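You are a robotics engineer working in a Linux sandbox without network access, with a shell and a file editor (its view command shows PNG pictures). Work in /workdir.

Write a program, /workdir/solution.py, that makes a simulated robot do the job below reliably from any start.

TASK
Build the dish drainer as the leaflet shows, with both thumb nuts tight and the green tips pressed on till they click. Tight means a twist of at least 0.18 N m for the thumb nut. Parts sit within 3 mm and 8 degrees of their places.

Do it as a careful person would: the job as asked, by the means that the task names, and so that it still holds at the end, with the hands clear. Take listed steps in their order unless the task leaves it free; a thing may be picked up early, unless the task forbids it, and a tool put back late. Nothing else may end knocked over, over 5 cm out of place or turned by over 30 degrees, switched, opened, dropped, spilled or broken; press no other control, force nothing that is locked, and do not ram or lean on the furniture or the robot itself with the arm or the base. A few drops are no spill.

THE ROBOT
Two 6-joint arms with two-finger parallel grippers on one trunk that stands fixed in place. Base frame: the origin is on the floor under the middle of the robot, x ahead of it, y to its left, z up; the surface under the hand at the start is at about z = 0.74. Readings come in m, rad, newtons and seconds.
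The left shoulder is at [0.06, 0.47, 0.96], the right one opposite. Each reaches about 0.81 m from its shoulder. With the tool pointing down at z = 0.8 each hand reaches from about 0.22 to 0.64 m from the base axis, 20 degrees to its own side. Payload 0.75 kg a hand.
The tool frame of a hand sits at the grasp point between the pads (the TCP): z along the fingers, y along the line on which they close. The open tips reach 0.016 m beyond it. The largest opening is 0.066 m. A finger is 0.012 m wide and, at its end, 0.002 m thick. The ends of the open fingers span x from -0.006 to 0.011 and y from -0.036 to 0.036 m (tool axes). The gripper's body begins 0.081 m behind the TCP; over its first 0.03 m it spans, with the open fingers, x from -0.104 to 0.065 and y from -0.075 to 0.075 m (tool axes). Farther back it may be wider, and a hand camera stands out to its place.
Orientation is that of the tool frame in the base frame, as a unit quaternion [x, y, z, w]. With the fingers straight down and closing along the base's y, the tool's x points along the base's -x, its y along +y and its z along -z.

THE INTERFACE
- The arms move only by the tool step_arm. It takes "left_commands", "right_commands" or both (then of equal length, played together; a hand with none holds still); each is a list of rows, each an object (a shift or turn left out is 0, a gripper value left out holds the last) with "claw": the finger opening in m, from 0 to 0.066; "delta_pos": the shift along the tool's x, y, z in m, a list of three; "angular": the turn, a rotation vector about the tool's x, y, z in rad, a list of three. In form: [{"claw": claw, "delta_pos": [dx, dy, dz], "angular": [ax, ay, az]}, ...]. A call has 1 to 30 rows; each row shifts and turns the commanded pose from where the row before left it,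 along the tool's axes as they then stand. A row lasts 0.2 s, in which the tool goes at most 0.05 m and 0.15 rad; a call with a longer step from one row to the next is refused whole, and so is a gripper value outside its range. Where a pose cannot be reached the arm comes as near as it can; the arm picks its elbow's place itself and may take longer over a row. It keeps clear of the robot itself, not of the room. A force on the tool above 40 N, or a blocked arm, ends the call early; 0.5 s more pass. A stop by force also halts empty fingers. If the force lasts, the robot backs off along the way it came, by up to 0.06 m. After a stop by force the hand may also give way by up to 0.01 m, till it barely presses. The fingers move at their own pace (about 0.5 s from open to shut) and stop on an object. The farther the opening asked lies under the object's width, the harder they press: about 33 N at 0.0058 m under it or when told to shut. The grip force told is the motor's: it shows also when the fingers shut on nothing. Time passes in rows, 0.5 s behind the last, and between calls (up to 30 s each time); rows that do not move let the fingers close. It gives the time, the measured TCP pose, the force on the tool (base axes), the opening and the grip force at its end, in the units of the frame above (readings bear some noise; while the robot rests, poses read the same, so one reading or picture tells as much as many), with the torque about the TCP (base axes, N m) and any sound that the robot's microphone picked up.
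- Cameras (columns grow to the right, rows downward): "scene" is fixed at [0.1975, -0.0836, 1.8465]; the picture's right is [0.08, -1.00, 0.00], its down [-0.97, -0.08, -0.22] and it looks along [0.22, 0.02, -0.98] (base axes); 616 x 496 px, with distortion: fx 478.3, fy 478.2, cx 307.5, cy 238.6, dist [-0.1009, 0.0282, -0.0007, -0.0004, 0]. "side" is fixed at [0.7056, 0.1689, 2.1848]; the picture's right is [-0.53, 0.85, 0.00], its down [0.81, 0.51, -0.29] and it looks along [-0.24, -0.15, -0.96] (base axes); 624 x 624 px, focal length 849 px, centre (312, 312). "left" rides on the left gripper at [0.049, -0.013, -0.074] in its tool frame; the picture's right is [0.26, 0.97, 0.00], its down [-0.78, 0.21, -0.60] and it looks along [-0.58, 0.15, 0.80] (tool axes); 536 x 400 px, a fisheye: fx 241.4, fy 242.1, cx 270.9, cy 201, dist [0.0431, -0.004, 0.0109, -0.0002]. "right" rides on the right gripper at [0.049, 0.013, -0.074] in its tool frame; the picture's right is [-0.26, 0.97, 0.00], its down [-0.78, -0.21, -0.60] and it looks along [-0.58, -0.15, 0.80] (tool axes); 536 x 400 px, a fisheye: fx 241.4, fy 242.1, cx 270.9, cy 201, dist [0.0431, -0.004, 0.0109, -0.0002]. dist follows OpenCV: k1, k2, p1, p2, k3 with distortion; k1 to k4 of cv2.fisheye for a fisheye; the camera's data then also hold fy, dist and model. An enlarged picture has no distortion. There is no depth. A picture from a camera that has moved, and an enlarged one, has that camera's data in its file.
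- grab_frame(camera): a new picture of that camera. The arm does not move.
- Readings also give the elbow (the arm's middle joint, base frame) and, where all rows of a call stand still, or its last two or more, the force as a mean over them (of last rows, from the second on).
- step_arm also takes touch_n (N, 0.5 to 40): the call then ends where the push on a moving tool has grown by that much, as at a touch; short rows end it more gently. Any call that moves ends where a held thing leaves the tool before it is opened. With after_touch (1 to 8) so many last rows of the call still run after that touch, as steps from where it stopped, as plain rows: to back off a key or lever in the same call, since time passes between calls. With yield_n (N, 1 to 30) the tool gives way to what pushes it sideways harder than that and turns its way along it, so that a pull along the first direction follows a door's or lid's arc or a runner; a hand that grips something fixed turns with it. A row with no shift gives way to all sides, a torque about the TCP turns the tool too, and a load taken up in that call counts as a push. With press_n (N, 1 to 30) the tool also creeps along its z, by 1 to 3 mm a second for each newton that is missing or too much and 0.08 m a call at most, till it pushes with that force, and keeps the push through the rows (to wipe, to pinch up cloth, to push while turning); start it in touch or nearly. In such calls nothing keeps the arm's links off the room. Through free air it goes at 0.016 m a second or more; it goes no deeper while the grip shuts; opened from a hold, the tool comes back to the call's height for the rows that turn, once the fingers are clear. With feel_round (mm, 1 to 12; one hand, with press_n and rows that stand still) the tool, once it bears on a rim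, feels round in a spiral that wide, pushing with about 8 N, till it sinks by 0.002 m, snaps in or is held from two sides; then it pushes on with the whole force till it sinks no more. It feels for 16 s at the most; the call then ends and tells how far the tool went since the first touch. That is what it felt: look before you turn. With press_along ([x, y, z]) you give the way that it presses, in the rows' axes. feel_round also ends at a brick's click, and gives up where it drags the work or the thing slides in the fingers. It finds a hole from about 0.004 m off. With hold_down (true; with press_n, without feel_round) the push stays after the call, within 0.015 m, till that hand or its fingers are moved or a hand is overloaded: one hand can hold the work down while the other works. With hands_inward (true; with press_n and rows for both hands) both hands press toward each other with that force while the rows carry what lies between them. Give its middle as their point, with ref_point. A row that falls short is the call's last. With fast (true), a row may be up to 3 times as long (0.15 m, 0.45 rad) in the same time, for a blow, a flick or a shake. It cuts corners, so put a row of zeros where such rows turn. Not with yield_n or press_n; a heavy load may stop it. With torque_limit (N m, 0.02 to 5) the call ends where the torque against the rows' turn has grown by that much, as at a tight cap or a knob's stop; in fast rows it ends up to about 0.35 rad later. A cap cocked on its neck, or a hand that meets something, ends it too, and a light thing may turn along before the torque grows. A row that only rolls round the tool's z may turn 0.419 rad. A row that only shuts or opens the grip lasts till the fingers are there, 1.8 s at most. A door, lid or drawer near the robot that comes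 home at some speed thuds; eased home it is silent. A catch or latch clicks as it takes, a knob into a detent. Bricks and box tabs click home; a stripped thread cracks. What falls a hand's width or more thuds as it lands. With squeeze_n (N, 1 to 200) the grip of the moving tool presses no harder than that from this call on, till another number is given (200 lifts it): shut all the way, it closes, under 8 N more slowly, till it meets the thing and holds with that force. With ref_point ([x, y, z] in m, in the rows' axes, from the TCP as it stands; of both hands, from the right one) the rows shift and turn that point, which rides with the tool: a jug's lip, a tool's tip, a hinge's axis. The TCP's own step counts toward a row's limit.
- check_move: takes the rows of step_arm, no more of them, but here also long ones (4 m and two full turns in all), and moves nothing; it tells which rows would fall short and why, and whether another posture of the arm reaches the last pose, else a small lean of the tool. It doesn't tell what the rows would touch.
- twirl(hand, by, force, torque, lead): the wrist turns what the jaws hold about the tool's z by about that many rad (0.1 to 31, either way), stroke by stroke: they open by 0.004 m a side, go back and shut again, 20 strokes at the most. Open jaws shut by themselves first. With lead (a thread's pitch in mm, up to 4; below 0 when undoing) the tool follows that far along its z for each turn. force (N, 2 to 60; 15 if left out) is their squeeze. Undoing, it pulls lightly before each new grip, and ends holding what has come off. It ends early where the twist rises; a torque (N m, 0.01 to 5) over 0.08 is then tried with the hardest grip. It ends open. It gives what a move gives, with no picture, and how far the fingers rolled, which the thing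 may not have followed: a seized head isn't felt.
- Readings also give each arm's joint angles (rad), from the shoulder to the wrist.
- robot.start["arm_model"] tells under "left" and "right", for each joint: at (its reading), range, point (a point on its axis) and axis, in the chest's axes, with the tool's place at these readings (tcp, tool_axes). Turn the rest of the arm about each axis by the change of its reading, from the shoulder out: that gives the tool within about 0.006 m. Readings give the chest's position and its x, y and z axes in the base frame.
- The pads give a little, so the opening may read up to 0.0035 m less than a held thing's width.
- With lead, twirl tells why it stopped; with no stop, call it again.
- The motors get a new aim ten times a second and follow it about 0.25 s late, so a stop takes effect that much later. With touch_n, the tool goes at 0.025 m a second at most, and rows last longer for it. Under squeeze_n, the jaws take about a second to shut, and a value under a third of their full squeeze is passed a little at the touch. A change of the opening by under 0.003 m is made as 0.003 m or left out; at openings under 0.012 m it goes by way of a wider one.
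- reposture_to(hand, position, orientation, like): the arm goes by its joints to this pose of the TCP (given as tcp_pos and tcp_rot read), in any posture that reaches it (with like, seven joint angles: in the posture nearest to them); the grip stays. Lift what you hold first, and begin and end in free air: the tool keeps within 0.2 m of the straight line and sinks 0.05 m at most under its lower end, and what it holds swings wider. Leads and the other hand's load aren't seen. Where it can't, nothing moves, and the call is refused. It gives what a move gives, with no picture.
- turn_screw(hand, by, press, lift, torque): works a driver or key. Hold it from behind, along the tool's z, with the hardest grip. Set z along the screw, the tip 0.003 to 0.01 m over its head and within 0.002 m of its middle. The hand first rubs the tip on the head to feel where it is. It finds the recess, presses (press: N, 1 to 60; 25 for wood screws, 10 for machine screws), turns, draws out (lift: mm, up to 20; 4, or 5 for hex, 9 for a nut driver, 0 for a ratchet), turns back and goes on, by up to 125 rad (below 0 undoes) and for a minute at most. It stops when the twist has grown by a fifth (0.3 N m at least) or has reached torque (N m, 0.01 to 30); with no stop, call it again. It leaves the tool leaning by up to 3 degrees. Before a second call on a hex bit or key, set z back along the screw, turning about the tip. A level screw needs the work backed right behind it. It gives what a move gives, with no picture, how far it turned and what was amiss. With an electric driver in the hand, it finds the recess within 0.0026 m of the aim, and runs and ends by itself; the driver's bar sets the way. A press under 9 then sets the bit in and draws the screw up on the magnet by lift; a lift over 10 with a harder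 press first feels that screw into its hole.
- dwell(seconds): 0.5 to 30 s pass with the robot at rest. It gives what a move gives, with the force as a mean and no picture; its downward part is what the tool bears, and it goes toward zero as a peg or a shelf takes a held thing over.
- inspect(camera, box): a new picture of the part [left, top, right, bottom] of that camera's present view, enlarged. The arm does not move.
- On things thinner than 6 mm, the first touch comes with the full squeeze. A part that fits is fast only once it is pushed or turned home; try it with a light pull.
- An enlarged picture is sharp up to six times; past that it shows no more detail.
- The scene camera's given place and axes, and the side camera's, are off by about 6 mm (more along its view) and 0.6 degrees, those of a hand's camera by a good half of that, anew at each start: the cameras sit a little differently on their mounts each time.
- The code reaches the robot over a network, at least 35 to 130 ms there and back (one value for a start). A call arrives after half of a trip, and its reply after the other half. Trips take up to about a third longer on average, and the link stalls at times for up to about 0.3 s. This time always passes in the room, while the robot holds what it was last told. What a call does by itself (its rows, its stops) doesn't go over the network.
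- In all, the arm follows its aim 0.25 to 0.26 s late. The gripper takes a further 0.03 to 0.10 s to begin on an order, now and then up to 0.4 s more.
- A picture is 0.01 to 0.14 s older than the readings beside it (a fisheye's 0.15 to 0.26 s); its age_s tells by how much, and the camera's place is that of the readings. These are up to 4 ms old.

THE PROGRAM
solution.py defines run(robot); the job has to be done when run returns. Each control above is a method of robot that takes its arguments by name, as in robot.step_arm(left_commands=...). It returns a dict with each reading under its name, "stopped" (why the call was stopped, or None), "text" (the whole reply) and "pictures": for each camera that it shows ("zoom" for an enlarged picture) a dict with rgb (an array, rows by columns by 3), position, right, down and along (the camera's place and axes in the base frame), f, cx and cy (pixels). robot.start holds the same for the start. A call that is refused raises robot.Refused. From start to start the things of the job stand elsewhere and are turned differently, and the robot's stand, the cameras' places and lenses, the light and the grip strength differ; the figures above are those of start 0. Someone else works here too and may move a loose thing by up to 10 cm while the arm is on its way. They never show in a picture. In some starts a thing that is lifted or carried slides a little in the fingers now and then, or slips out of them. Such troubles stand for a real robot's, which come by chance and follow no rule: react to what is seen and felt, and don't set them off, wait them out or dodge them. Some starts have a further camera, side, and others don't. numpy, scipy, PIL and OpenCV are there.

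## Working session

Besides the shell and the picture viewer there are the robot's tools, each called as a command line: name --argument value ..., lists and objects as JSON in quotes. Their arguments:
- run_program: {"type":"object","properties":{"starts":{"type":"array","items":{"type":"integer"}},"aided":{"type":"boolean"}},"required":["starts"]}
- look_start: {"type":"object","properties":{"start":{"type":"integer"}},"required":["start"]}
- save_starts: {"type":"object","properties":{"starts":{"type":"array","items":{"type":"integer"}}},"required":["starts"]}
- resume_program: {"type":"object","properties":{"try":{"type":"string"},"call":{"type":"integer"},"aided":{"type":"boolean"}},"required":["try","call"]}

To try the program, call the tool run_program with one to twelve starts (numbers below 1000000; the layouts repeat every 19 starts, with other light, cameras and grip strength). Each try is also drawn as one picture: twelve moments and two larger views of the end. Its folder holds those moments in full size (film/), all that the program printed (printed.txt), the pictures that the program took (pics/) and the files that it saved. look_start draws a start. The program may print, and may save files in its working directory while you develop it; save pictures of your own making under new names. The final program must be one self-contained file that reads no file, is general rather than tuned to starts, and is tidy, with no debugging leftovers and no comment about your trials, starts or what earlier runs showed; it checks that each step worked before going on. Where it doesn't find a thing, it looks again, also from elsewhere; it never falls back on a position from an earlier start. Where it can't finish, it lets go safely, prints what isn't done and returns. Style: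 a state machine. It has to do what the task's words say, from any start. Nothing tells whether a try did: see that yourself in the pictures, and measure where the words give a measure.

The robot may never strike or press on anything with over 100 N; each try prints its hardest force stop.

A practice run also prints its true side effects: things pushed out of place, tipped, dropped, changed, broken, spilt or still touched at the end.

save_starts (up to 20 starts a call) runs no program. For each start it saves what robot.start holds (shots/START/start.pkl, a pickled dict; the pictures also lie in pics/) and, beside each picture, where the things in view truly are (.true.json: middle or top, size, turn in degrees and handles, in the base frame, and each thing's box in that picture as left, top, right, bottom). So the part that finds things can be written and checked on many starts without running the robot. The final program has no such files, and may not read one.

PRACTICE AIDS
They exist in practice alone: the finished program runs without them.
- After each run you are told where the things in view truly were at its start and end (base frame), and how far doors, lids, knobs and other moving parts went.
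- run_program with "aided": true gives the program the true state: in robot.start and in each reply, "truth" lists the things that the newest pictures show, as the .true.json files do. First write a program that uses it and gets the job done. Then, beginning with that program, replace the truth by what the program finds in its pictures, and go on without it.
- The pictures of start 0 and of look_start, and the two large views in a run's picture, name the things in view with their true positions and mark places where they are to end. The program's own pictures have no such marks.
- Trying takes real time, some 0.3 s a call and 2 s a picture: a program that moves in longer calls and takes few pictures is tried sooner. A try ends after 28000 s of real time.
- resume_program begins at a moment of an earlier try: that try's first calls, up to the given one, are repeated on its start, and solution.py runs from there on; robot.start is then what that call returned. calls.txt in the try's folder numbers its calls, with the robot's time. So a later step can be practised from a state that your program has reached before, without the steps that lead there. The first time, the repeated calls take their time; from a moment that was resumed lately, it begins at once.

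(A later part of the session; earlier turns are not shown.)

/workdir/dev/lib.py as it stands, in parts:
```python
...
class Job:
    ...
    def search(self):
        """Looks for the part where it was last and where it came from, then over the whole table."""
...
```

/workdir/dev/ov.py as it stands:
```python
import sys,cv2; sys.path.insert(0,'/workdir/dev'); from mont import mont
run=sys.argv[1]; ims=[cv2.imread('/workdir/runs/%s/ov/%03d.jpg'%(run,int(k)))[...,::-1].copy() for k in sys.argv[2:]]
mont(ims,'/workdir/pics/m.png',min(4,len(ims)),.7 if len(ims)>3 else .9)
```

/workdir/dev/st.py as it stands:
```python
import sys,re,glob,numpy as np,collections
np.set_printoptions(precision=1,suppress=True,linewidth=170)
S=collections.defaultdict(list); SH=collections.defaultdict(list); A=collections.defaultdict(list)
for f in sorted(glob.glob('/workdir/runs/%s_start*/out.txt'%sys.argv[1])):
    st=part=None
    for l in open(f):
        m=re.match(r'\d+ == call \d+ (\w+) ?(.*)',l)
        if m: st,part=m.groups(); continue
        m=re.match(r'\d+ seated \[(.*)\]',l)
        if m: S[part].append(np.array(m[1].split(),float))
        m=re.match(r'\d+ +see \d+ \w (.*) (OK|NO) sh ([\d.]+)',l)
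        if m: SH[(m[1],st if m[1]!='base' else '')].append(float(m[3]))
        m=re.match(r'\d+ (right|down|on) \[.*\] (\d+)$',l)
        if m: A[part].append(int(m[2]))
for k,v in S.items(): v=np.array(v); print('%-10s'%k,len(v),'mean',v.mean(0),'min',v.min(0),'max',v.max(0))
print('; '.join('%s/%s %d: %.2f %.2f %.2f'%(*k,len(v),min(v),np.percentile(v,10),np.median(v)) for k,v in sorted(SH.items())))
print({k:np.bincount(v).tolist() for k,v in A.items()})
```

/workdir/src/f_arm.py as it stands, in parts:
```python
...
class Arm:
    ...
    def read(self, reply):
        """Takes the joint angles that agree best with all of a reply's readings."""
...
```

```bash
cd /workdir; python3 dev/st.py 033 | grep -v "^base/"; c(){ sed 's/  */ /g; s/\[ /[/g' | cut -c1-125; }; for s in 29 27; do echo "--- $s"; sed -n '/lower_in rail/,/SETBACK/p' runs/033_start$s/out.txt | grep -v -E "== call .* (turn_nut|regrip_nut|choose|carry)|TEXT" | c | head -90; done
```

```text
post       24 mean [-0.3 -0.1 -0.3  0.   0.  -0. ] min [-0.7 -0.8 -1.4 -0.2 -0.2 -0.8] max [0.  0.4 1.3 0.2 0.2 0.4]
rail       12 mean [-0.   0.2 -0.4  0.4  0.4  0. ] min [-1.8 -0.2 -1.5  0.  -0.1 -0.2] max [0.8 0.8 1.7 1.1 0.7 0.3]
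thumb nut  39 mean [-0.7  0.5  4.7 -0.7 -0.1  0. ] min [-3.5 -1.2 -0.  -4.7 -3.9 -2.2] max [ 1.6  2.5 14.2  3.8  5.5  2.8]
cup        10 mean [-0.1  0.2 -0.2  0.2  0.   0. ] min [-0.6  0.  -0.5  0.1 -0.1 -0.1] max [0.3 0.9 0.1 0.3 0.1 0.3]
divider    9 mean [-0.6 -0.   1.2  0.7  0.  -0.2] min [-0.9 -0.3  0.5  0.2 -0.3 -0.5] max [-0.3  0.2  1.4  1.   0.3  0.1]
hoop       45 mean [-0.5  0.1 -0.7 -0.1  0.4  0. ] min [-1.4 -0.7 -1.4 -0.3 -2.6 -0.1] max [0.9 1.2 0.1 0.1 3.5 0.2]
peg        36 mean [-0.4  0.2 -0.2 -0.1 -0.  -0. ] min [-1.  -0.3 -1.7 -0.6 -0.3 -0.2] max [0.1 0.7 0.7 0.1 0.1 0.1]
tip        36 mean [ 0.3  0.3  0.7 -0.   0.2  0. ] min [-0.5 -0.6 -0.2 -0.9 -0.3 -0.4] max [1.7 1.3 1.7 0.7 0.9 0.3]
{'post': [24, 1], 'rail': [12, 2], 'thumb nut': [24, 3], 'cup': [10], 'divider': [11], 'hoop': [45], 'peg': [37], 'tip': [36, 1]}
--- 29
208 == call 115 lower_in rail
214 see 042 r base OK sh 0.96 d [0.9 -0.7 -0.3] [0.1 0.1 0.1]
214 see 043 r rail OK sh 0.89 d [0. 0.2 -0. ] [-0.1 -0. -0. ]
217 see 044 r rail OK sh 0.88 d [-0. -0.2 0. ] [0. 0.1 0. ]
217 hover [-1.88 1.42 7.15] [-0.07 0.29 0.22]
220 see 045 r rail OK sh 0.91 d [0. -0.2 0.3] [0.6 -0.1 -0.1]
220 down [-0.57 -0.18 -1.74] 0
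224 see 046 r rail OK sh 0.88 d [0. -0.5 0.5] [1.4 -0.3 -0.3]
224 hover [-0.22 0.53 4.71] [-1.63 -0.14 -0.04]
227 see 047 r rail OK sh 0.89 d [0. -0. 0.] [0. -0. -0.1]
227 down [-1.43 -1.02 -3.04] 1
227 == call 127 push_home rail
230 see 048 r rail OK sh 0.85 d [-0. 0. -0.1] [-0.1 0. -0. ]
230 home 3 [-1.94 1.53 -14.56] [0.4 1.4 1.8]
232 see 049 r rail OK sh 0.89 d [-0. -0.1 -0. ] [-0.2 0.1 -0. ]
232 home 3 [-0.73 0.26 -21.12] [4.1 4.1 7.1]
232 == call 131 let_go rail
236 == call 134 check rail
236 see 050 r base OK sh 0.92 d [0.7 -0.1 -0. ] [0. 0.1 0.1]
236 see 051 r rail OK sh 0.84 d [-0.1 -0.6 -0.5] [-0.5 -0. -0.2]
236 seated [0.67 -0.04 -0.27 0.33 0.43 0.08]
236 == call 136 fetch thumb nut
236 grasp [-0.26 0.97 22. ] 0
243 see 052 r thumb nut OK sh 0.74 d [-0.5 -0.1 -0.3] [0.7 -0.4 0. ] k0 [0.74 0.71]
247 at [0.72 -0.71 0.07 0.01 0.15 -0.03]
251 see 053 r thumb nut OK sh 0.82 d [-0.4 0.3 -0.7] [-0.3 0.3 0. ]
251 held [0.89 0.33 -0.58 -0.13 -0.46 -0.17] 26.6 32.8
251 == call 143 stand thumb nut
257 see 054 r base OK sh 0.94 d [-0.6 -1.3 -0.4] [0.2 -0.1 0. ]
257 see 055 r thumb nut OK sh 0.65 d [-0. -0.5 1.5] [-0.2 -0.4 0.5] k0 [0.65 0.65]
260 set [0.73 -1.23 -1.55 0.05 -0.07 0.07]
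265 == call 149 fetch thumb nut
271 grasp [0.97 -0.26 22. ] 0
276 see 056 l thumb nut OK sh 0.84 d [-1.2 0. 0.1] [0. 0.5 -0.3]
280 at [0.61 0. 1.57 -0.06 -0.01 0.02]
284 see 057 l thumb nut OK sh 0.81 d [0.8 0.6 -0.7] [0. 0.9 -0.2]
284 held [0.3 0.21 0.33 -0.42 0.23 -0.66] 26.6 33.5
284 == call 157 start_nut thumb nut
288 see 058 l base OK sh 0.87 d [0.2 1.1 1.3] [-0.2 0.1 0.3]
288 see 059 l post OK sh 0.93 d [-0.2 -1.2 -0.2] [-0.7 -0.2 -0.5]
288 see 060 l thumb nut OK sh 0.79 d [0. -0. 0.1] [0. 0.4 -0.3]
294 see 061 l thumb nut OK sh 0.83 d [0. -0. -0.] [-0.1 0.2 -0.3]
297 on [1.37 -0.96 -3.78] 0
301 stroke 5.672 [0.73 -1.03 4.44] 2.593 26.6 False
307 see 062 l thumb nut OK sh 0.81 d [0.5 -1.9 -0.4] [0. -0. -0.3]
307 regrip [-1.53 -0.59 142.07] [-0.15 -1.58 2.43]
315 stroke 4.845 [0.44 -3.59 5.53] 2.59 26.6 False
321 see 063 l thumb nut OK sh 0.78 d [0.8 -2. -1.1] [-0.1 -0.9 -0. ] k0 [0.78 0.86]
321 regrip [-2.19 -0.72 141.49] [-0.58 -2.84 3.23]
329 stroke 4.017 [1.09 -3.22 5.41] 2.592 26.6 False
335 see 064 l thumb nut OK sh 0.79 d [0.6 -1.8 -0.7] [0.6 -0.4 0.2] k0 [0.79 0.83]
335 regrip [-1.71 -0.65 140.62] [0.45 -2.67 4.95]
344 stroke 3.19 [1.66 -2.24 4.45] 2.588 26.9 False
349 see 065 l thumb nut OK sh 0.85 d [0.7 -1.6 -0.5] [-0.6 -0.9 0. ]
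349 regrip [-1.42 -0.38 139.72] [1.62 -3.09 6.99]
358 stroke 2.362 [-0.67 -2.48 1.93] 2.589 26.9 False
364 see 066 l thumb nut OK sh 0.80 d [0.7 -1.9 -1. ] [-1.2 0.2 -1.3] k0 [0.8 0.77]
364 regrip [-1.7 -0.6 139.13] [0.81 -2.99 3.24]
378 stroke 1.534 [-0.11 -2.3 1.42] 2.594 26.9 False
383 see 067 l thumb nut OK sh 0.87 d [0.7 -1.4 -1.2] [-0.5 -0.8 0.2]
383 regrip [-1.6 -0.5 138.63] [1.63 -3.07 4.44]
398 stroke 0.7068 [-0.29 -3.22 0.83] 2.59 26.6 False
403 see 068 l thumb nut OK sh 0.83 d [0.5 -2.1 -0.4] [0.4 -0.3 0.1]
403 regrip [-1.79 -0.76 136.91] [0.66 -2.42 2.69]
411 stroke 0 [-0.12 -0.66 0.02] -0.8839 26.6 True
416 tight [-0.11 -0.17 0.45] -0.6638 26.6
416 == call 226 let_go thumb nut
420 == call 229 check thumb nut
420 see 069 l base OK sh 0.76 d [-0.2 0.5 0.1] [0.1 0. -0. ] k0 [0.76 0.79]
420 see 070 l thumb nut OK sh 0.93 d [-1.3 0.1 -2.7] [-5.4 1.9 0.7] k1 [0.73 0.93]
420 seated [-1.02 0.4 2.22 -4.73 -3.16 0.65]
420 == call 231 fetch thumb nut
429 grasp [-0.26 0.97 22. ] 0
432 see 071 r thumb nut OK sh 0.68 d [-0.2 -0.1 -0.1] [0.8 0.8 -0.9] k0 [0.68 0.73]
435 at [2.04 -0.26 -1.42 -0.17 0.03 0.01]
439 see 072 r thumb nut OK sh 0.64 d [-0.2 0.1 0.2] [0.4 0.1 0.1] k0 [0.64 0.71]
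439 held [1.85 0.46 -1.15 -0.35 0.28 -0.03] 26.6 32.9
439 == call 241 start_nut thumb nut
444 see 073 r base OK sh 0.83 d [-0.4 0.4 -0.4] [-0.1 -0. -0. ]
444 see 074 r post OK sh 0.94 d [0.6 -0.2 -0.4] [-0.3 -0.2 0. ]
444 see 075 r thumb nut OK sh 0.83 d [0.1 0.2 -0.6] [0.2 -0.2 -0.1]
450 see 076 r thumb nut OK sh 0.79 d [0. 0. -0.2] [-0.3 0.1 0. ]
452 on [1.49 1.45 -2.3 ] 0
457 stroke 5.672 [0.33 1.19 6.32] 2.585 26.6 False
462 see 077 r thumb nut OK sh 0.68 d [-0.1 -0.8 -1.3] [-0.7 -0.1 0.4] k0 [0.68 0.7 ]
462 regrip [1.24 0.2 143.14] [-1.33 -1.9 0.93]
471 stroke 4.845 [-2.41 0.95 5.56] 2.587 26.6 False
476 see 078 r thumb nut OK sh 0.69 d [-0.1 -0.7 -1.3] [-0.1 -0. 0.2] k0 [0.69 0.73]
476 regrip [1.18 0.27 142.33] [-1.34 -2.35 1.58]
485 stroke 4.017 [1.31 -0.09 4.33] 2.585 26.6 False
--- 27
201 == call 111 lower_in rail
206 see 041 r base OK sh 0.86 d [-1.2 0.2 0. ] [-0. -0.1 -0.1]
206 see 042 r rail OK sh 0.93 d [0. 0.1 -0. ] [-0.1 0.1 -0. ]
209 see 043 r rail OK sh 0.92 d [0. 0. -0.] [-0. -0. -0.1]
209 hover [-1.45 0.66 9.77] [-0.01 -0.29 0.03]
212 see 044 r rail OK sh 0.95 d [-0. -0. 0.] [-0. -0. -0.]
212 down [-1.88 0.67 -11.54] 0
212 == call 118 push_home rail
214 see 045 r rail OK sh 0.89 d [-0. -0.1 -0. ] [-0.1 -0.1 -0.1]
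214 home 3 [-0.45 0.53 -21.68] [5. 4.9 7.2]
214 == call 120 let_go rail
219 == call 123 check rail
219 see 046 r base OK sh 0.90 d [0.3 -0.8 0.2] [0.1 -0. 0.1]
219 see 047 r rail OK sh 0.93 d [-0.2 -0.8 -0.5] [-0.4 -0.2 -0.3]
219 seated [0.85 0.01 -0.34 0.4 0.31 -0. ]
219 == call 125 fetch thumb nut
219 grasp [-0.26 0.97 22. ] 0
226 see 048 r thumb nut OK sh 0.78 d [-0.1 0. -0.1] [0.4 -0.9 0.8] k0 [0.78 0.81]
229 at [0.19 -0.56 -0.86 -0.19 0.16 0.07]
233 see 049 r thumb nut OK sh 0.82 d [0.1 0.4 -0.4] [-0.1 -0.3 0.4]
233 held [0.05 0.44 -1.31 -0.05 -0.28 0.58] 26.6 27
233 == call 132 stand thumb nut
238 see 050 r base OK sh 0.94 d [-2.3 0.1 -0. ] [0. -0.2 0.1]
238 see 051 r thumb nut OK sh 0.58 d [-0.2 -0.7 0.2] [-0.1 -0.1 0.1] k0 [0.58 0.56]
242 set [1.08 -1.37 0.91 0.05 -0.02 0.1 ]
246 == call 138 fetch thumb nut
252 grasp [0.97 -0.26 22. ] 0
258 see 052 l thumb nut OK sh 0.71 d [-0.2 2.3 2.1] [0.1 2.9 -4.2] k0 [0.71 0.69]
261 at [1.35 0.34 0.72 0.02 -0.11 0.16]
265 see 053 l thumb nut OK sh 0.55 d [1.7 0.2 1.9] [1. 0.2 0.5] k1 [0.45 0.55 0.48]
265 held [1.42 -0.1 0.38 -0.5 0.46 1.11] 26.6 26.4
265 == call 146 start_nut thumb nut
269 see 054 l base OK sh 0.87 d [-1.3 0.7 1.1] [-0.1 -0.1 0.2]
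269 see 055 l post OK sh 0.94 d [1.2 -0.4 0.5] [-0.1 -0.9 0.7]
269 see 056 l thumb nut OK sh 0.58 d [0.2 0. 2.2] [-0.5 0. 1.3] k0 [0.58 0.6 ]
275 see 057 l thumb nut OK sh 0.81 d [0.1 0.4 -1.3] [0.2 -0.4 0.6]
278 on [1.9 0.17 -3.15] 0
282 stroke 5.672 [0.41 -2.7 4.44] 2.594 26.6 False
288 see 058 l thumb nut OK sh 0.74 d [1.8 -0.8 -0.4] [-0.3 -0.2 -0.5] k0 [0.74 0.74]
288 regrip [-1.43 0.93 142.53] [-0.44 -2.28 0.64]
297 stroke 4.845 [-0.51 -1.41 5.63] 2.595 26.6 False
302 see 059 l thumb nut OK sh 0.67 d [1.3 -0.9 -0.4] [-0. -0.4 -0.3] k0 [0.67 0.64]
302 regrip [-1.3 0.47 141.69] [-0.11 -1.2 3.29]
310 stroke 4.017 [1.86 -0.52 5.87] 2.593 26.6 False
316 see 060 l thumb nut OK sh 0.73 d [2. 0. 0.1] [0. -0. -0.3] k0 [0.73 0.75]
316 regrip [-0.84 1.59 140.96] [2.03 -1.3 3.01]
324 stroke 3.19 [0.03 -1.25 4.75] 2.59 26.9 False
330 see 061 l thumb nut OK sh 0.82 d [1.1 -0.4 -0. ] [0.4 -0.2 0.1]
330 regrip [-0.86 0.67 140.01] [0.97 -1.49 2.51]
338 stroke 2.362 [-0.4 0.03 3.32] 2.597 26.9 False
344 see 062 l thumb nut OK sh 0.83 d [1.2 -1. -0.2] [-0.5 -0.8 -0.3]
344 regrip [-1.19 0.36 139.04] [0.66 -0.7 3.7 ]
358 stroke 1.534 [0.78 -0.53 1.87] 2.597 26.9 False
363 see 063 l thumb nut OK sh 0.80 d [0.8 -0.1 -0.1] [-0.2 -1.9 -1. ] k0 [0.8 0.83]
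363 regrip [-0.28 0.28 138.58] [0.26 -0.24 0.91]
377 stroke 0.7068 [0.31 -0.25 1.04] 2.588 26.6 False
383 see 064 l thumb nut OK sh 0.75 d [1.3 -0.9 -0.7] [0.1 0.5 0. ] k0 [0.75 0.71]
383 regrip [-1.58 0.53 137.75] [0.66 0.2 2.21]
391 stroke 0 [-2.87 -0.27 1.28] -0.9769 26.6 True
397 tight [-1.79 0.31 1.38] -0.6682 26.6
397 == call 215 let_go thumb nut
401 == call 218 check thumb nut
401 see 065 l base OK sh 0.55 d [-0.7 0.6 0.4] [-0.1 -0.1 -0.1] k0 [0.55 0.55 0.55 0.55]
401 see 066 l thumb nut OK sh 0.75 d [-0.2 -1. -1.2] [-1.3 2.2 1.1] k0 [0.75 0.78]
401 seated [0.04 1.19 0.44 -0.77 -2.53 0.43]
401 == call 220 fetch thumb nut
410 grasp [-0.26 0.97 22. ] 0
413 see 067 r thumb nut OK sh 0.75 d [-0.1 0.2 -0.2] [0.4 0.1 -0.6] k0 [0.75 0.76]
417 at [0.4 -1.12 -1.25 -0.27 0.24 -0.01]
420 see 068 r thumb nut OK sh 0.75 d [-0.1 0.6 -0.2] [0.1 -0.6 0.9]
420 held [-0.08 0.63 -1.68 -0.22 -0.19 1.05] 26.6 27.6
420 == call 230 start_nut thumb nut
425 see 069 r base OK sh 0.57 d [-0.9 0.1 -0.4] [-0. -0.1 -0. ] k0 [0.57 0.6 0.6 0.6 ]
425 see 070 r post OK sh 0.96 d [-1.1 1.5 0.8] [0.4 1.5 0.6]
425 see 071 r thumb nut OK sh 0.68 d [0. -0. 0.1] [-0.1 0.2 -0.2] k0 [0.68 0.68]
431 see 072 r thumb nut OK sh 0.64 d [-0. -0. -0.] [0.1 0.1 -0.1]
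434 on [-0.26 1.13 -1.14] 0
436 see 073 r thumb nut OK sh 0.66 d [0. -0. -0.1] [0.3 -0. -0.2]
439 on [-0.4 2.39 -2.3 ] 1
443 stroke 5.672 [0.34 -0.25 6.16] 2.588 26.6 False
448 see 074 r thumb nut OK sh 0.81 d [1.6 1.7 1. ] [0.6 -0.3 0.2] k0 [0.81 0.84]
448 regrip [-1.63 -1.42 142.75] [2.58 -0.37 -2.46]
457 stroke 4.845 [-6.88 -1.41 5.9 ] 2.587 26.6 False
463 see 075 r thumb nut OK sh 0.75 d [1.3 1.5 0.9] [0.6 -0.5 -0.7] k0 [0.75 0.75]
463 regrip [-1.48 -1.16 141.89] [-2.61 -1.87 0.43]
471 stroke 4.017 [-4.51 0.61 4.79] 2.59 26.9 False
476 see 076 r thumb nut OK sh 0.77 d [0.9 1.5 0.5] [1. 0.6 0.2] k0 [0.77 0.77]
476 regrip [-1.27 -0.96 141.34] [-2.66 -1.4 1.09]
485 stroke 3.19 [-4.54 -0.2 4.35] 2.593 26.9 False
491 see 077 r thumb nut OK sh 0.77 d [0.9 1.7 0.5] [0.7 0.7 0.1] k0 [0.77 0.66]
```

```bash
cd /workdir; c(){ sed 's/  */ /g; s/\[ /[/g' | cut -c1-125; }; for s in 29 27; do echo "--- $s"; awk '$1>=485' runs/033_start$s/out.txt | grep -v -E "== call .* (turn_nut|regrip_nut|choose|carry)|TEXT" | c | head -36; done; for s in 20 36 30 31 33 37 22 26 19 21; do echo -n "$s: "; grep -A4 "check thumb" runs/033_start$s/out.txt | grep seated | c | tr '\n' ' '; echo; done
```

```text
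--- 29
485 stroke 4.017 [1.31 -0.09 4.33] 2.585 26.6 False
491 see 079 r thumb nut OK sh 0.75 d [1.1 -1.1 -2.2] [-2.6 -0.5 -0.2] k0 [0.75 0.74]
491 regrip [1.79 -0.71 141.91] [0.31 -0.34 -1.91]
499 stroke 3.19 [-1.01 1.61 6.7 ] 2.587 26.9 False
505 see 080 r thumb nut OK sh 0.77 d [1.6 -0.3 -0.4] [-0.3 0.1 0.6] k0 [0.77 0.75]
505 regrip [0.61 -1.48 140.29] [0.42 0.84 1.05]
513 stroke 2.362 [-1.08 0.25 4.47] 2.587 26.9 False
518 see 081 r thumb nut OK sh 0.85 d [1.6 -0.1 0. ] [-0.2 0.9 -0.2]
518 regrip [0.2 -1.58 139.36] [0.13 -0.33 0.72]
532 stroke 1.534 [-2.01 -1.14 2.66] 2.591 26.9 False
538 see 082 r thumb nut OK sh 0.77 d [2.6 0.4 0. ] [-0.3 0.1 0.3] k0 [0.77 0.76]
538 regrip [-0.05 -2.46 138.74] [-0.3 -0.02 2.1 ]
552 stroke 0.7068 [-2.47 -1.92 2.24] 2.589 26.6 False
558 see 083 r thumb nut OK sh 0.77 d [2.5 0.8 0.2] [-0.7 0.5 0.3] k0 [0.77 0.77]
558 regrip [-0.52 -2.53 138.06] [-0.16 -0.95 2.34]
567 stroke 0 [-1.26 -2.07 1.87] -0.9436 26.6 True
572 tight [-1.17 -1.72 1.87] -0.6831 26.6
572 == call 310 let_go thumb nut
576 == call 313 check thumb nut
576 see 084 r base OK sh 0.84 d [0.8 -1.2 -0.4] [0.2 0.1 0.2]
576 see 085 r thumb nut OK sh 0.73 d [0.5 4.3 -4.9] [-0.2 -0.5 -0.3] k0 [0.73 0.77]
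576 seated [-0.39 0.45 6.27 0.02 -0.57 -0.05]
576 SETBACK check the thumb nut is 6.3 mm and 1 degrees off its place
576 == call 315 recover thumb nut
581 == call 318 search thumb nut
588 see 086 r base OK sh 0.79 d [-2.1 -1. 0.5] [0.1 -0.4 0.1] k0 [0.79 0.82]
588 see 087 r thumb nut OK sh 0.85 d [0.6 0.9 0.9] [0.4 0.1 -1.2]
594 see 088 r thumb nut OK sh 0.80 d [2. 0.9 1. ] [-0.4 -0.2 0.4] k0 [0.8 0.82]
594 regrip [0.22 0.52 143.34] [4.15 0.98 33.35]
602 stroke 0 [-0.09 0.26 6.42] -2.55 27.2 True
603 tight [-0.46 0.33 6.12] -2.516 26.9
603 == call 332 let_go thumb nut
607 == call 335 check thumb nut
607 see 089 r base OK sh 0.64 d [0.8 -0.4 -0.3] [-0. -0.1 0.2] k0 [0.64 0.64]
607 see 090 r thumb nut OK sh 0.77 d [0.1 3.9 -5.5] [0.1 0.8 0.4]
607 seated [0.26 -0.27 6.51 -0.89 -0.16 0.12]
--- 27
485 stroke 3.19 [-4.54 -0.2 4.35] 2.593 26.9 False
491 see 077 r thumb nut OK sh 0.77 d [0.9 1.7 0.5] [0.7 0.7 0.1] k0 [0.77 0.66]
491 regrip [-1.45 -0.98 140.63] [-3.16 -2.67 -1.72]
499 stroke 2.362 [-3.6 -0.42 2.72] 2.588 26.9 False
505 see 078 r thumb nut OK sh 0.73 d [1.3 1.9 1. ] [0.2 0.9 -0.2] k0 [0.73 0.75]
505 regrip [-1.92 -1.36 139.63] [-0.57 -2.9 0.44]
519 stroke 1.534 [-5.29 -0.64 3.67] 2.59 26.9 False
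524 see 079 r thumb nut OK sh 0.72 d [1.3 1.6 1.3] [0.4 0.4 0.8] k0 [0.72 0.73]
524 regrip [-1.82 -1.38 138.47] [-1.84 -0.57 1.75]
538 stroke 0.7068 [-4.36 -0.14 1.07] 2.59 26.6 False
544 see 080 r thumb nut OK sh 0.71 d [0.8 1.5 1.2] [0.3 -0.2 0.1] k0 [0.71 0.74]
544 regrip [-1.73 -0.78 137.65] [-0.89 -2.03 -1.43]
552 stroke 0 [-2.96 -2.96 0.94] -1.094 26.6 True
557 tight [-4.18 -2.68 0.67] -0.7403 26.6
557 == call 302 let_go thumb nut
561 == call 305 check thumb nut
561 see 081 r base OK sh 0.85 d [-0.7 -0.9 -0.6] [0.2 -0.2 0.4]
561 see 082 r thumb nut OK sh 0.65 d [3.5 3.2 -4.2] [-2.2 -4.2 -0.3] k1 [0.19 0.65]
561 seated [-2.85 0.89 5.08 1.53 -3.86 -2.13]
561 SETBACK check the thumb nut is 6.2 mm and 4 degrees off its place
561 == call 307 recover thumb nut
566 == call 310 search thumb nut
573 see 083 r base OK sh 0.78 d [-1. -0.6 -0. ] [0.1 -0.2 0.1] k0 [0.78 0.8 ]
573 see 084 r thumb nut OK sh 0.87 d [1. 1. 0.6] [1.6 -2.9 -1.7]
580 see 085 r thumb nut OK sh 0.71 d [1.8 -0.3 0.3] [-0.4 -0.3 -0.2] k0 [0.71 0.7 ]
580 regrip [-2.12 0.79 142.08] [3.16 3.18 39.31]
587 stroke 0 [-2.36 0.45 5.57] -2.527 26.9 True
592 tight [-1.5 -0.77 3.71] -2.288 26.6
592 == call 324 let_go thumb nut
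596 == call 327 check thumb nut
596 see 086 r base OK sh 0.72 d [-0.7 -0.9 -0.5] [0.1 -0.2 0. ] k0 [0.72 0.77]
596 see 087 r thumb nut OK sh 0.66 d [-1.3 8.8 -5.2] [2.3 0.3 3. ] k1 [0.21 0.66]
596 seated [-3.49 1.73 9.18 -2.41 -1.63 -2.19]
596 SETBACK check the thumb nut is 10.1 mm and 3 degrees off its place
596 == call 329 recover thumb nut
601 == call 332 search thumb nut
20: 390 seated [0.23 -0.27 0.24 0.04 -0.14 0.01] 547 seated [-0.65 -0.35 2.53 -0.32 -0.21 -0.27] 
36: 453 seated [-0.09 0.64 1.38 -2.2 -0. -0.06] 612 seated [-0.06 0.58 3.58 0.77 -0.26 -0.14] 
30: 402 seated [0.05 0.91 1.86 -2.82 -2.08 -0.02] 559 seated [-2.75 -1.24 2.01 3.8 -0.55 -0.29] 
31: 403 seated [0.6 0.47 -0.03 -0.42 -0.46 0.08] 558 seated [-1.84 0.42 1.35 0.25 -0.69 0.06] 
33: 427 seated [-0.15 0.25 1.15 0.05 -0.02 -0.1 ] 589 seated [-0.02 0.21 1.54 -0.33 -0.07 -0.21] 
37: 413 seated [0.39 0.72 0.94 -1.14 -1.81 -0.44] 567 seated [1.13 0.49 4.61 0.38 -0.14 0.84] 600 seated [0.73 0.17 3.41 -1.34 0.02 0.36] 
22: 399 seated [-0.22 0.72 0.75 0.06 -0.33 -0.2 ] 553 seated [-0.41 -1.15 4.27 0.75 -0.42 0.75] 
26: 424 seated [-0.4 0.93 0.33 -0.28 -0.15 0.45] 583 seated [1.6 -0.35 0.6 -1.01 1.05 0.26] 
19: 398 seated [-0.1 0.86 1.62 -0.51 -2. -0.1 ] 553 seated [-1.76 0.6 2.64 -0.63 -0.87 -0.12] 
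21: 410 seated [-0.05 0.84 0.58 0.2 -0.29 0.06] 567 seated [0.62 -0.93 0.85 0.33 -0.06 0.05] 
```

```bash
cd /workdir; c(){ sed 's/  */ /g; s/\[ /[/g' | cut -c1-125; }; sed -n '/hand_over divider/,/search divider/p' runs/033_start33/out.txt | c | head -70; for s in 20 36 30 31 37 22; do echo -n "$s: "; sed -n '/lower_in divider/,/let_go divider/p' runs/033_start$s/out.txt | grep -E "home [0-9]|down" | sed -E 's/^[0-9]+ (home|down) ([0-9]*) *\[ *([-0-9.]+) +([-0-9.]+) +([-0-9.]+) *\].*/\2(\3,\4,\5)/' | tr '\n' ' '; echo; done
```

```text
685 == call 359 hand_over divider
691 see 099 l divider OK sh 0.98 d [1. -4.5 0.5] [1.9 0.3 0.4]
691 grasp [-0. -3.33 104.78] 30
696 see 100 r divider OK sh 0.90 d [-1.2 -1.5 1.4] [-1.9 0.4 0.4]
700 at [0.27 0.54 0.57 0.13 -0.1 0.2 ]
712 see 101 r divider OK sh 0.83 d [-0.2 -0.6 1.2] [-0.1 -0.1 -0. ]
712 held [0.54 0.31 1.56 0.1 0.06 -0.03] 11 27.1
712 == call 370 carry divider
712 == call 370 lower_in divider
718 see 102 r base OK sh 0.75 d [0.2 0.5 0.9] [-0. -0. 0.1] k0 [0.75 0.77]
718 see 103 r cup OK sh 0.98 d [0. -0.5 -0. ] [0.1 -0.1 -0.1]
718 see 104 r divider OK sh 0.76 d [-0.1 -0.1 -0.3] [0. 0.1 -0. ]
722 see 105 r divider OK sh 0.76 d [0. -0. 0.] [0. 0. -0.]
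722 hover [0.19 0.58 6.77] [0.3 0.1 -0.05]
725 see 106 r divider OK sh 0.71 d [-0. 0.1 -0.2] [-0. -0. 0.]
725 down [0.18 0.94 -3.91] 0
725 == call 378 push_home divider
727 see 107 r divider OK sh 0.66 d [-0.5 -0.5 -0.9] [4.8 -1.1 -1.4]
727 home 3 [-3.31 0.05 -7.75] [-0.3 -3.3 9.2]
730 see 108 r divider OK sh 0.71 d [-0.3 0.5 -0.8] [3.5 -0.9 -1.5]
730 home 3 [0.09 0.6 -7.29] [2. -0.3 12.2]
732 see 109 r divider OK sh 0.67 d [-0.2 0.3 -0.8] [3.4 -0.5 -1.3]
732 home 7 [1.75 -1.31 -10.35] [2.8 0.2 12.2]
734 see 110 r divider OK sh 0.63 d [-0.2 -0.3 -1.1] [4.8 -0.4 -1. ]
734 home 7 [3.44 -1.92 -12.76] [4.2 0.6 12.1]
736 see 111 r divider OK sh 0.54 d [0. 0.9 -1.3] [4.4 -0.4 -0.9]
736 home 7 [5.52 -2.29 -13.45] [3. -0.6 12.5]
739 see 112 r divider OK sh 0.56 d [-0.3 -0.6 -1.1] [3.8 -0.7 -0.9]
739 home 11 [7.57 -3.47 -15.95] [6. -1.1 13.7]
741 see 113 r divider OK sh 0.49 d [-0.5 -1.4 -1.3] [3.3 -0.6 -0.8]
741 home 11 [10.62 -4.58 -20.4 ] [6.3 -2.6 14.3]
743 see 114 r divider OK sh 0.44 d [-0.1 0.3 -1.5] [3. -0.6 -0.4]
743 home 11 [12.83 -5.11 -23.27] [7. -3.2 14.2]
746 see 115 r divider OK sh 0.47 d [0.2 2.1 -2.4] [4. -0.8 -0.6]
746 home 11 [11.36 -5. -24.51] [7.7 -1.3 13.2]
748 see 116 r divider OK sh 0.55 d [-0.1 0.5 -1.4] [2.9 -0.4 -0.4]
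748 home 11 [14.22 -5.49 -27.5 ] [8.7 0.6 12.1]
750 see 117 r divider OK sh 0.57 d [-0. 0.1 -0.7] [1.7 -0.5 -0.7]
750 home 11 [18.05 -8.03 -32.03] [6.5 -6. 13. ]
752 see 118 r divider OK sh 0.46 d [-0.1 0.9 -2. ] [2.1 -0.3 -0.2]
752 home 11 [17.54 -6.07 -34.29] [9.1 -2.1 13.9]
755 see 119 r divider OK sh 0.53 d [0.2 -0.1 -0.4] [0.8 -0.4 0.5]
755 home 11 [20.68 -5.57 -37.35] [7.4 -5.7 14.2]
757 see 120 r divider OK sh 0.51 d [0.1 -0.1 -0.1] [-0. -0.2 0.4]
757 home 11 [23.26 -6.81 -40.02] [8.7 -6.6 13.8]
759 see 121 r divider NO sh 0.40 d [0.2 -0.3 0.5] [-1.4 -0.1 0.9]
759 home 11 [23.78 -9.84 -45.05] [8.3 -5.8 14.2]
762 see 122 r divider NO sh 0.35 d [0. 1.1 0.3] [-1.1 -0.1 -0.3]
762 home 11 [21.45 -9.48 -52.56] [6.9 -7.4 11.1]
764 see 123 r divider NO sh 0.35 d [-0. 1.3 -0.3] [-0.1 -0. -0.4]
764 home 11 [23.13 -8.66 -53.44] [4.7 -9. 19.1]
766 see 124 r divider OK sh 0.42 d [0.1 0.9 0.6] [-1.2 -0.1 -0.1]
766 home 15 [24.85 -9.37 -53.28] [4.7 -7.8 19.5]
766 SETBACK push_home the divider does not go home
766 == call 414 recover divider
771 see 125 r divider NO sh 0.53 d [1.5 14.9 -11. ] [37.4 -7.5 -6. ] k2 [0.24 0.2 0.53]
771 == call 418 carry divider
771 == call 418 lower_in divider
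773 see 126 r base OK sh 0.76 d [-0.9 0.2 0. ] [0. -0.2 -0.1] k0 [0.76 0.76]
773 see 127 r cup OK sh 0.67 d [0.3 0.5 -1.2] [-1. 0.6 -0.1] k0 [0.67 0.7 ]
773 see 128 r divider NO sh 0.24 d [0.2 1.5 0.8] [-0.3 0.2 -0.5] k0 [0.24 0.23 0.31]
776 see 129 r divider NO sh 0.31 d [0.1 0.2 -1.7] [0.5 -0.9 1. ]
776 hover [-0.29 0.89 7.77] [0.35 -0.02 -0.05]
780 see 130 r divider NO sh 0.30 d [0.1 -0.2 -0.5] [-0.7 -0.6 0.8]
780 down [-0.33 -1.17 -5.86] 0
780 == call 426 push_home divider
782 see 131 r divider NO sh 0.27 d [0.1 -0. 0.2] [-0.9 -0.1 0.6]
782 home 3 [-1.32 0.87 -15.87] [-1. -0.7 1.3]
784 see 132 r divider NO sh 0.29 d [-0.2 0.1 -0.5] [-0.1 -0.7 0.1]
784 home 3 [-0.87 -1.34 -26.61] [-0.4 -2.7 1.6]
20: (-1.02,1.46,-4.6) 3(-0.86,0.81,-16.08) 3(-1.28,0.87,-27.95) 3(-0.24,0.04,-39.52) 3(-0.43,-0.36,-51.24) 3(0.3,0.1,-62.37) 3(-0.13,-0.02,-73.5) 3(-1.3,0.59,-73.54) 
36: (0.42,0.38,-5.59) 3(-2.56,-1.29,-18.29) 3(-0.02,-1.43,-29.56) 3(1.92,-1.72,-41.48) 3(3.72,-2.1,-52.34) 3(4.69,-2.63,-61.86) 3(3.81,-2.16,-72.32) 3(6.45,-1.32,-73.83) 3(4.59,-2.18,-73.32) 
30: (0.75,-0.11,-7.4) 3(1.1,-1.,-19.78) 3(2.16,-1.18,-30.02) 3(3.44,-1.44,-38.46) 3(4.94,-1.93,-47.28) 3(4.3,-1.41,-58.1) 3(4.37,-1.35,-66.73) 3(3.45,-1.7,-75.07) 
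31: (0.73,-0.46,-6.82) 3(-0.78,-0.26,-18.39) 3(-0.73,-0.3,-29.93) 3(-1.09,-0.17,-41.72) 3(-1.29,-0.13,-52.03) 3(3.27,-0.5,-63.53) 3(4.87,-0.53,-71.86) 3(4.26,-0.36,-73.63) 3(3.68,-0.08,-73.76) 
37: (-0.79,1.31,-4.84) 3(-1.26,-0.13,-15.1) 3(-1.07,-0.04,-25.12) 3(-0.89,-0.36,-36.07) 3(0.08,-0.77,-45.15) 3(1.79,-1.71,-55.17) 3(2.43,-1.52,-64.82) 3(2.7,-0.8,-74.44) 
22: (0.54,0.12,-7.19) 3(0.26,-0.77,-18.19) 3(-0.73,-0.23,-28.62) 3(-0.72,-0.98,-40.01) 3(-0.54,-0.91,-50.25) 3(5.44,-2.09,-58.79) 3(4.53,-2.05,-66.51) 3(3.2,-1.28,-73.5) 3(3.64,-1.08,-73.98) 
```

```bash
cd /workdir; python3 dev/ov.py 033_start33 103 105 106 107 108 110 
```

```text
(no output)
```

View /workdir/pics/m.png

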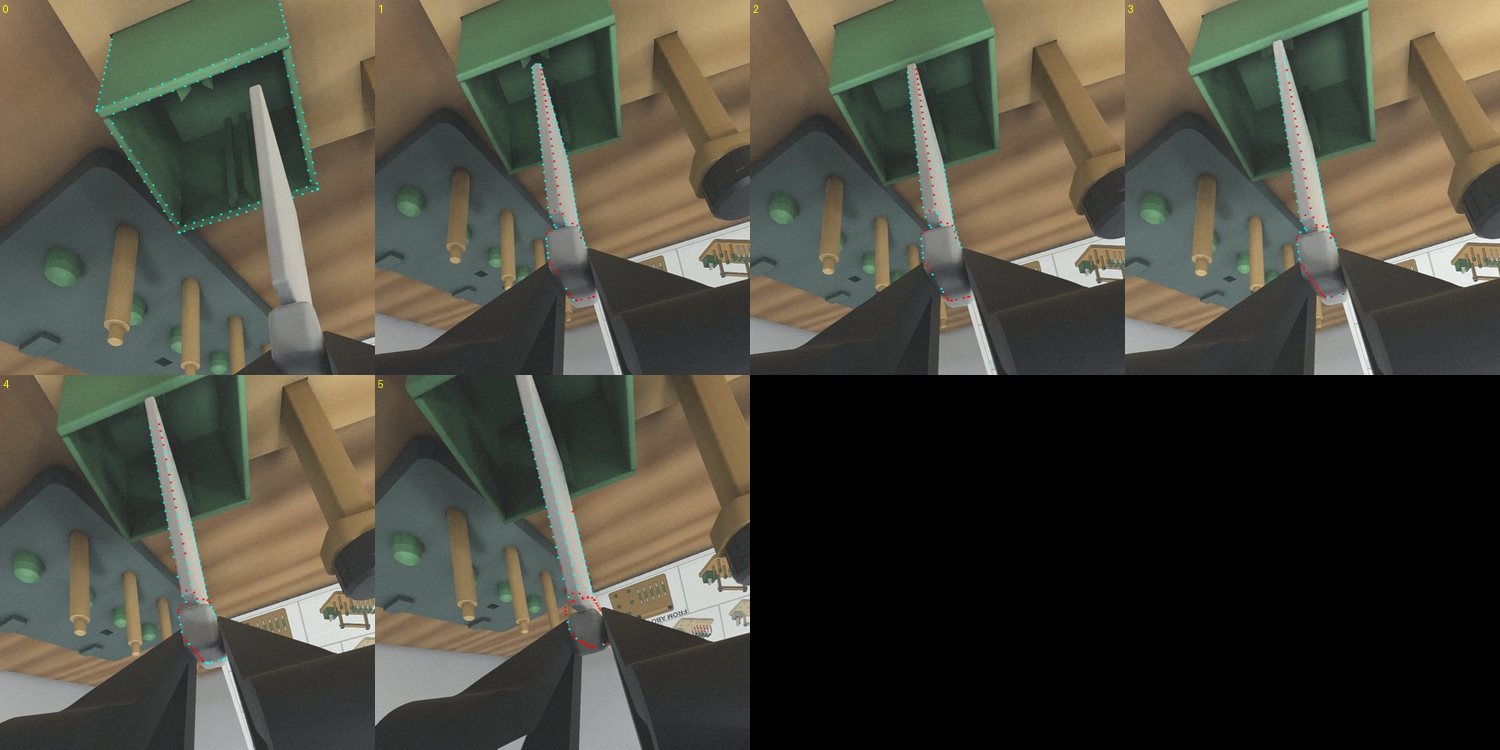

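```bash
cd /workdir; grep -m3 -A3 "lower_in divider" runs/033_start20/out.txt | grep "divider OK"; python3 - <<'E'
import cv2,numpy as np,re
def n(run):
    t=open('runs/%s/out.txt'%run).read(); t=t[t.index('lower_in divider'):]
    return int(re.search(r'see (\d+) r divider',t)[1])
ims=[]
for r in ('033_start33','033_start20','033_start22'):
    k=n(r)+1; im=cv2.imread('runs/%s/ov/%03d.jpg'%(r,k)); print(im.shape)
    h=im.shape[0]; ims.append(cv2.resize(im[int(h*.1):int(h*.9),int(h*.3):int(h*.75)],None,fx=2.1,fy=2.1,interpolation=cv2.INTER_CUBIC))
cv2.imwrite('pics/m.png',np.hstack(ims))
E
```

```text
673   see 105 r divider OK sh 0.79 d [-0.   0.  -0.2] [ 0.1 -0.  -0.1]
(536, 536, 3)
(536, 536, 3)
(536, 536, 3)
```

View /workdir/pics/m.png

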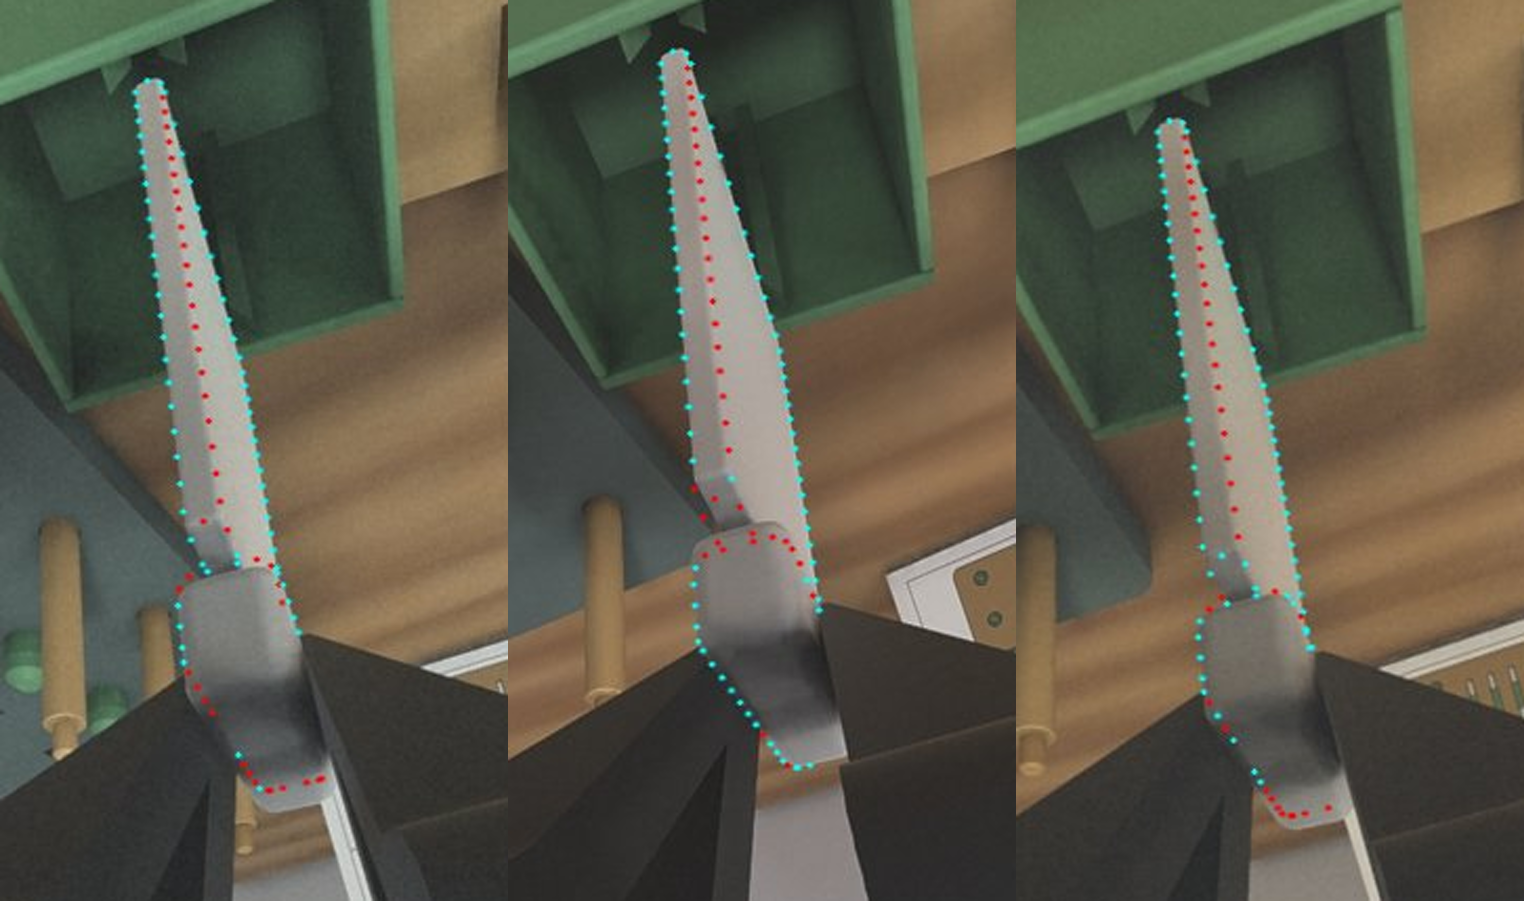

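```bash
cd /workdir; ls; ls src dev; wc -l src/*.py; cat dev/build.sh; cat solution.py
```

```text
dev
pics
runs
shots
solution.py
src
start0
dev:
__pycache__
a1.pkl
a1.py
a2.py
a3.py
a4.py
build.sh
cam.py
d9.py
dbg.py
dims.py
exp.py
fr.py
fr2.py
fr3.py
h1.py
k1.py
kin0.py
layouts.pkl
lib.py
mont.py
o.sh
o1.py
o2.py
ov.py
s1.py
s2.py
s3.py
s4.py
s5.py
s6.py
s7.py
se.py
src_030
src_031
st.py
t1.py
t2.py
t3.py
t4.py
tip1.py
tip2.py
v0.py
var.py

src:
a_geom.py
b_shapes.py
c_parts.py
d_view.py
e_world.py
f_arm.py
g_kinds.py
h_job.py
   95 src/a_geom.py
  127 src/b_shapes.py
   64 src/c_parts.py
  160 src/d_view.py
  196 src/e_world.py
  255 src/f_arm.py
  177 src/g_kinds.py
  600 src/h_job.py
 1674 total
#!/bin/bash
cd /workdir; cat src/*.py > dev/lib.py; python3 -c "import sys,time; sys.path.insert(0,'dev'); t=time.time(); import lib; print('built',len(open('dev/lib.py').read().splitlines()),'lines, import %.1fs'%(time.time()-t))"
import sys; sys.path.insert(0,'/workdir/dev')
from dbg import *
def run(robot):
    d=Dev(robot); d.guard(d.go)
```

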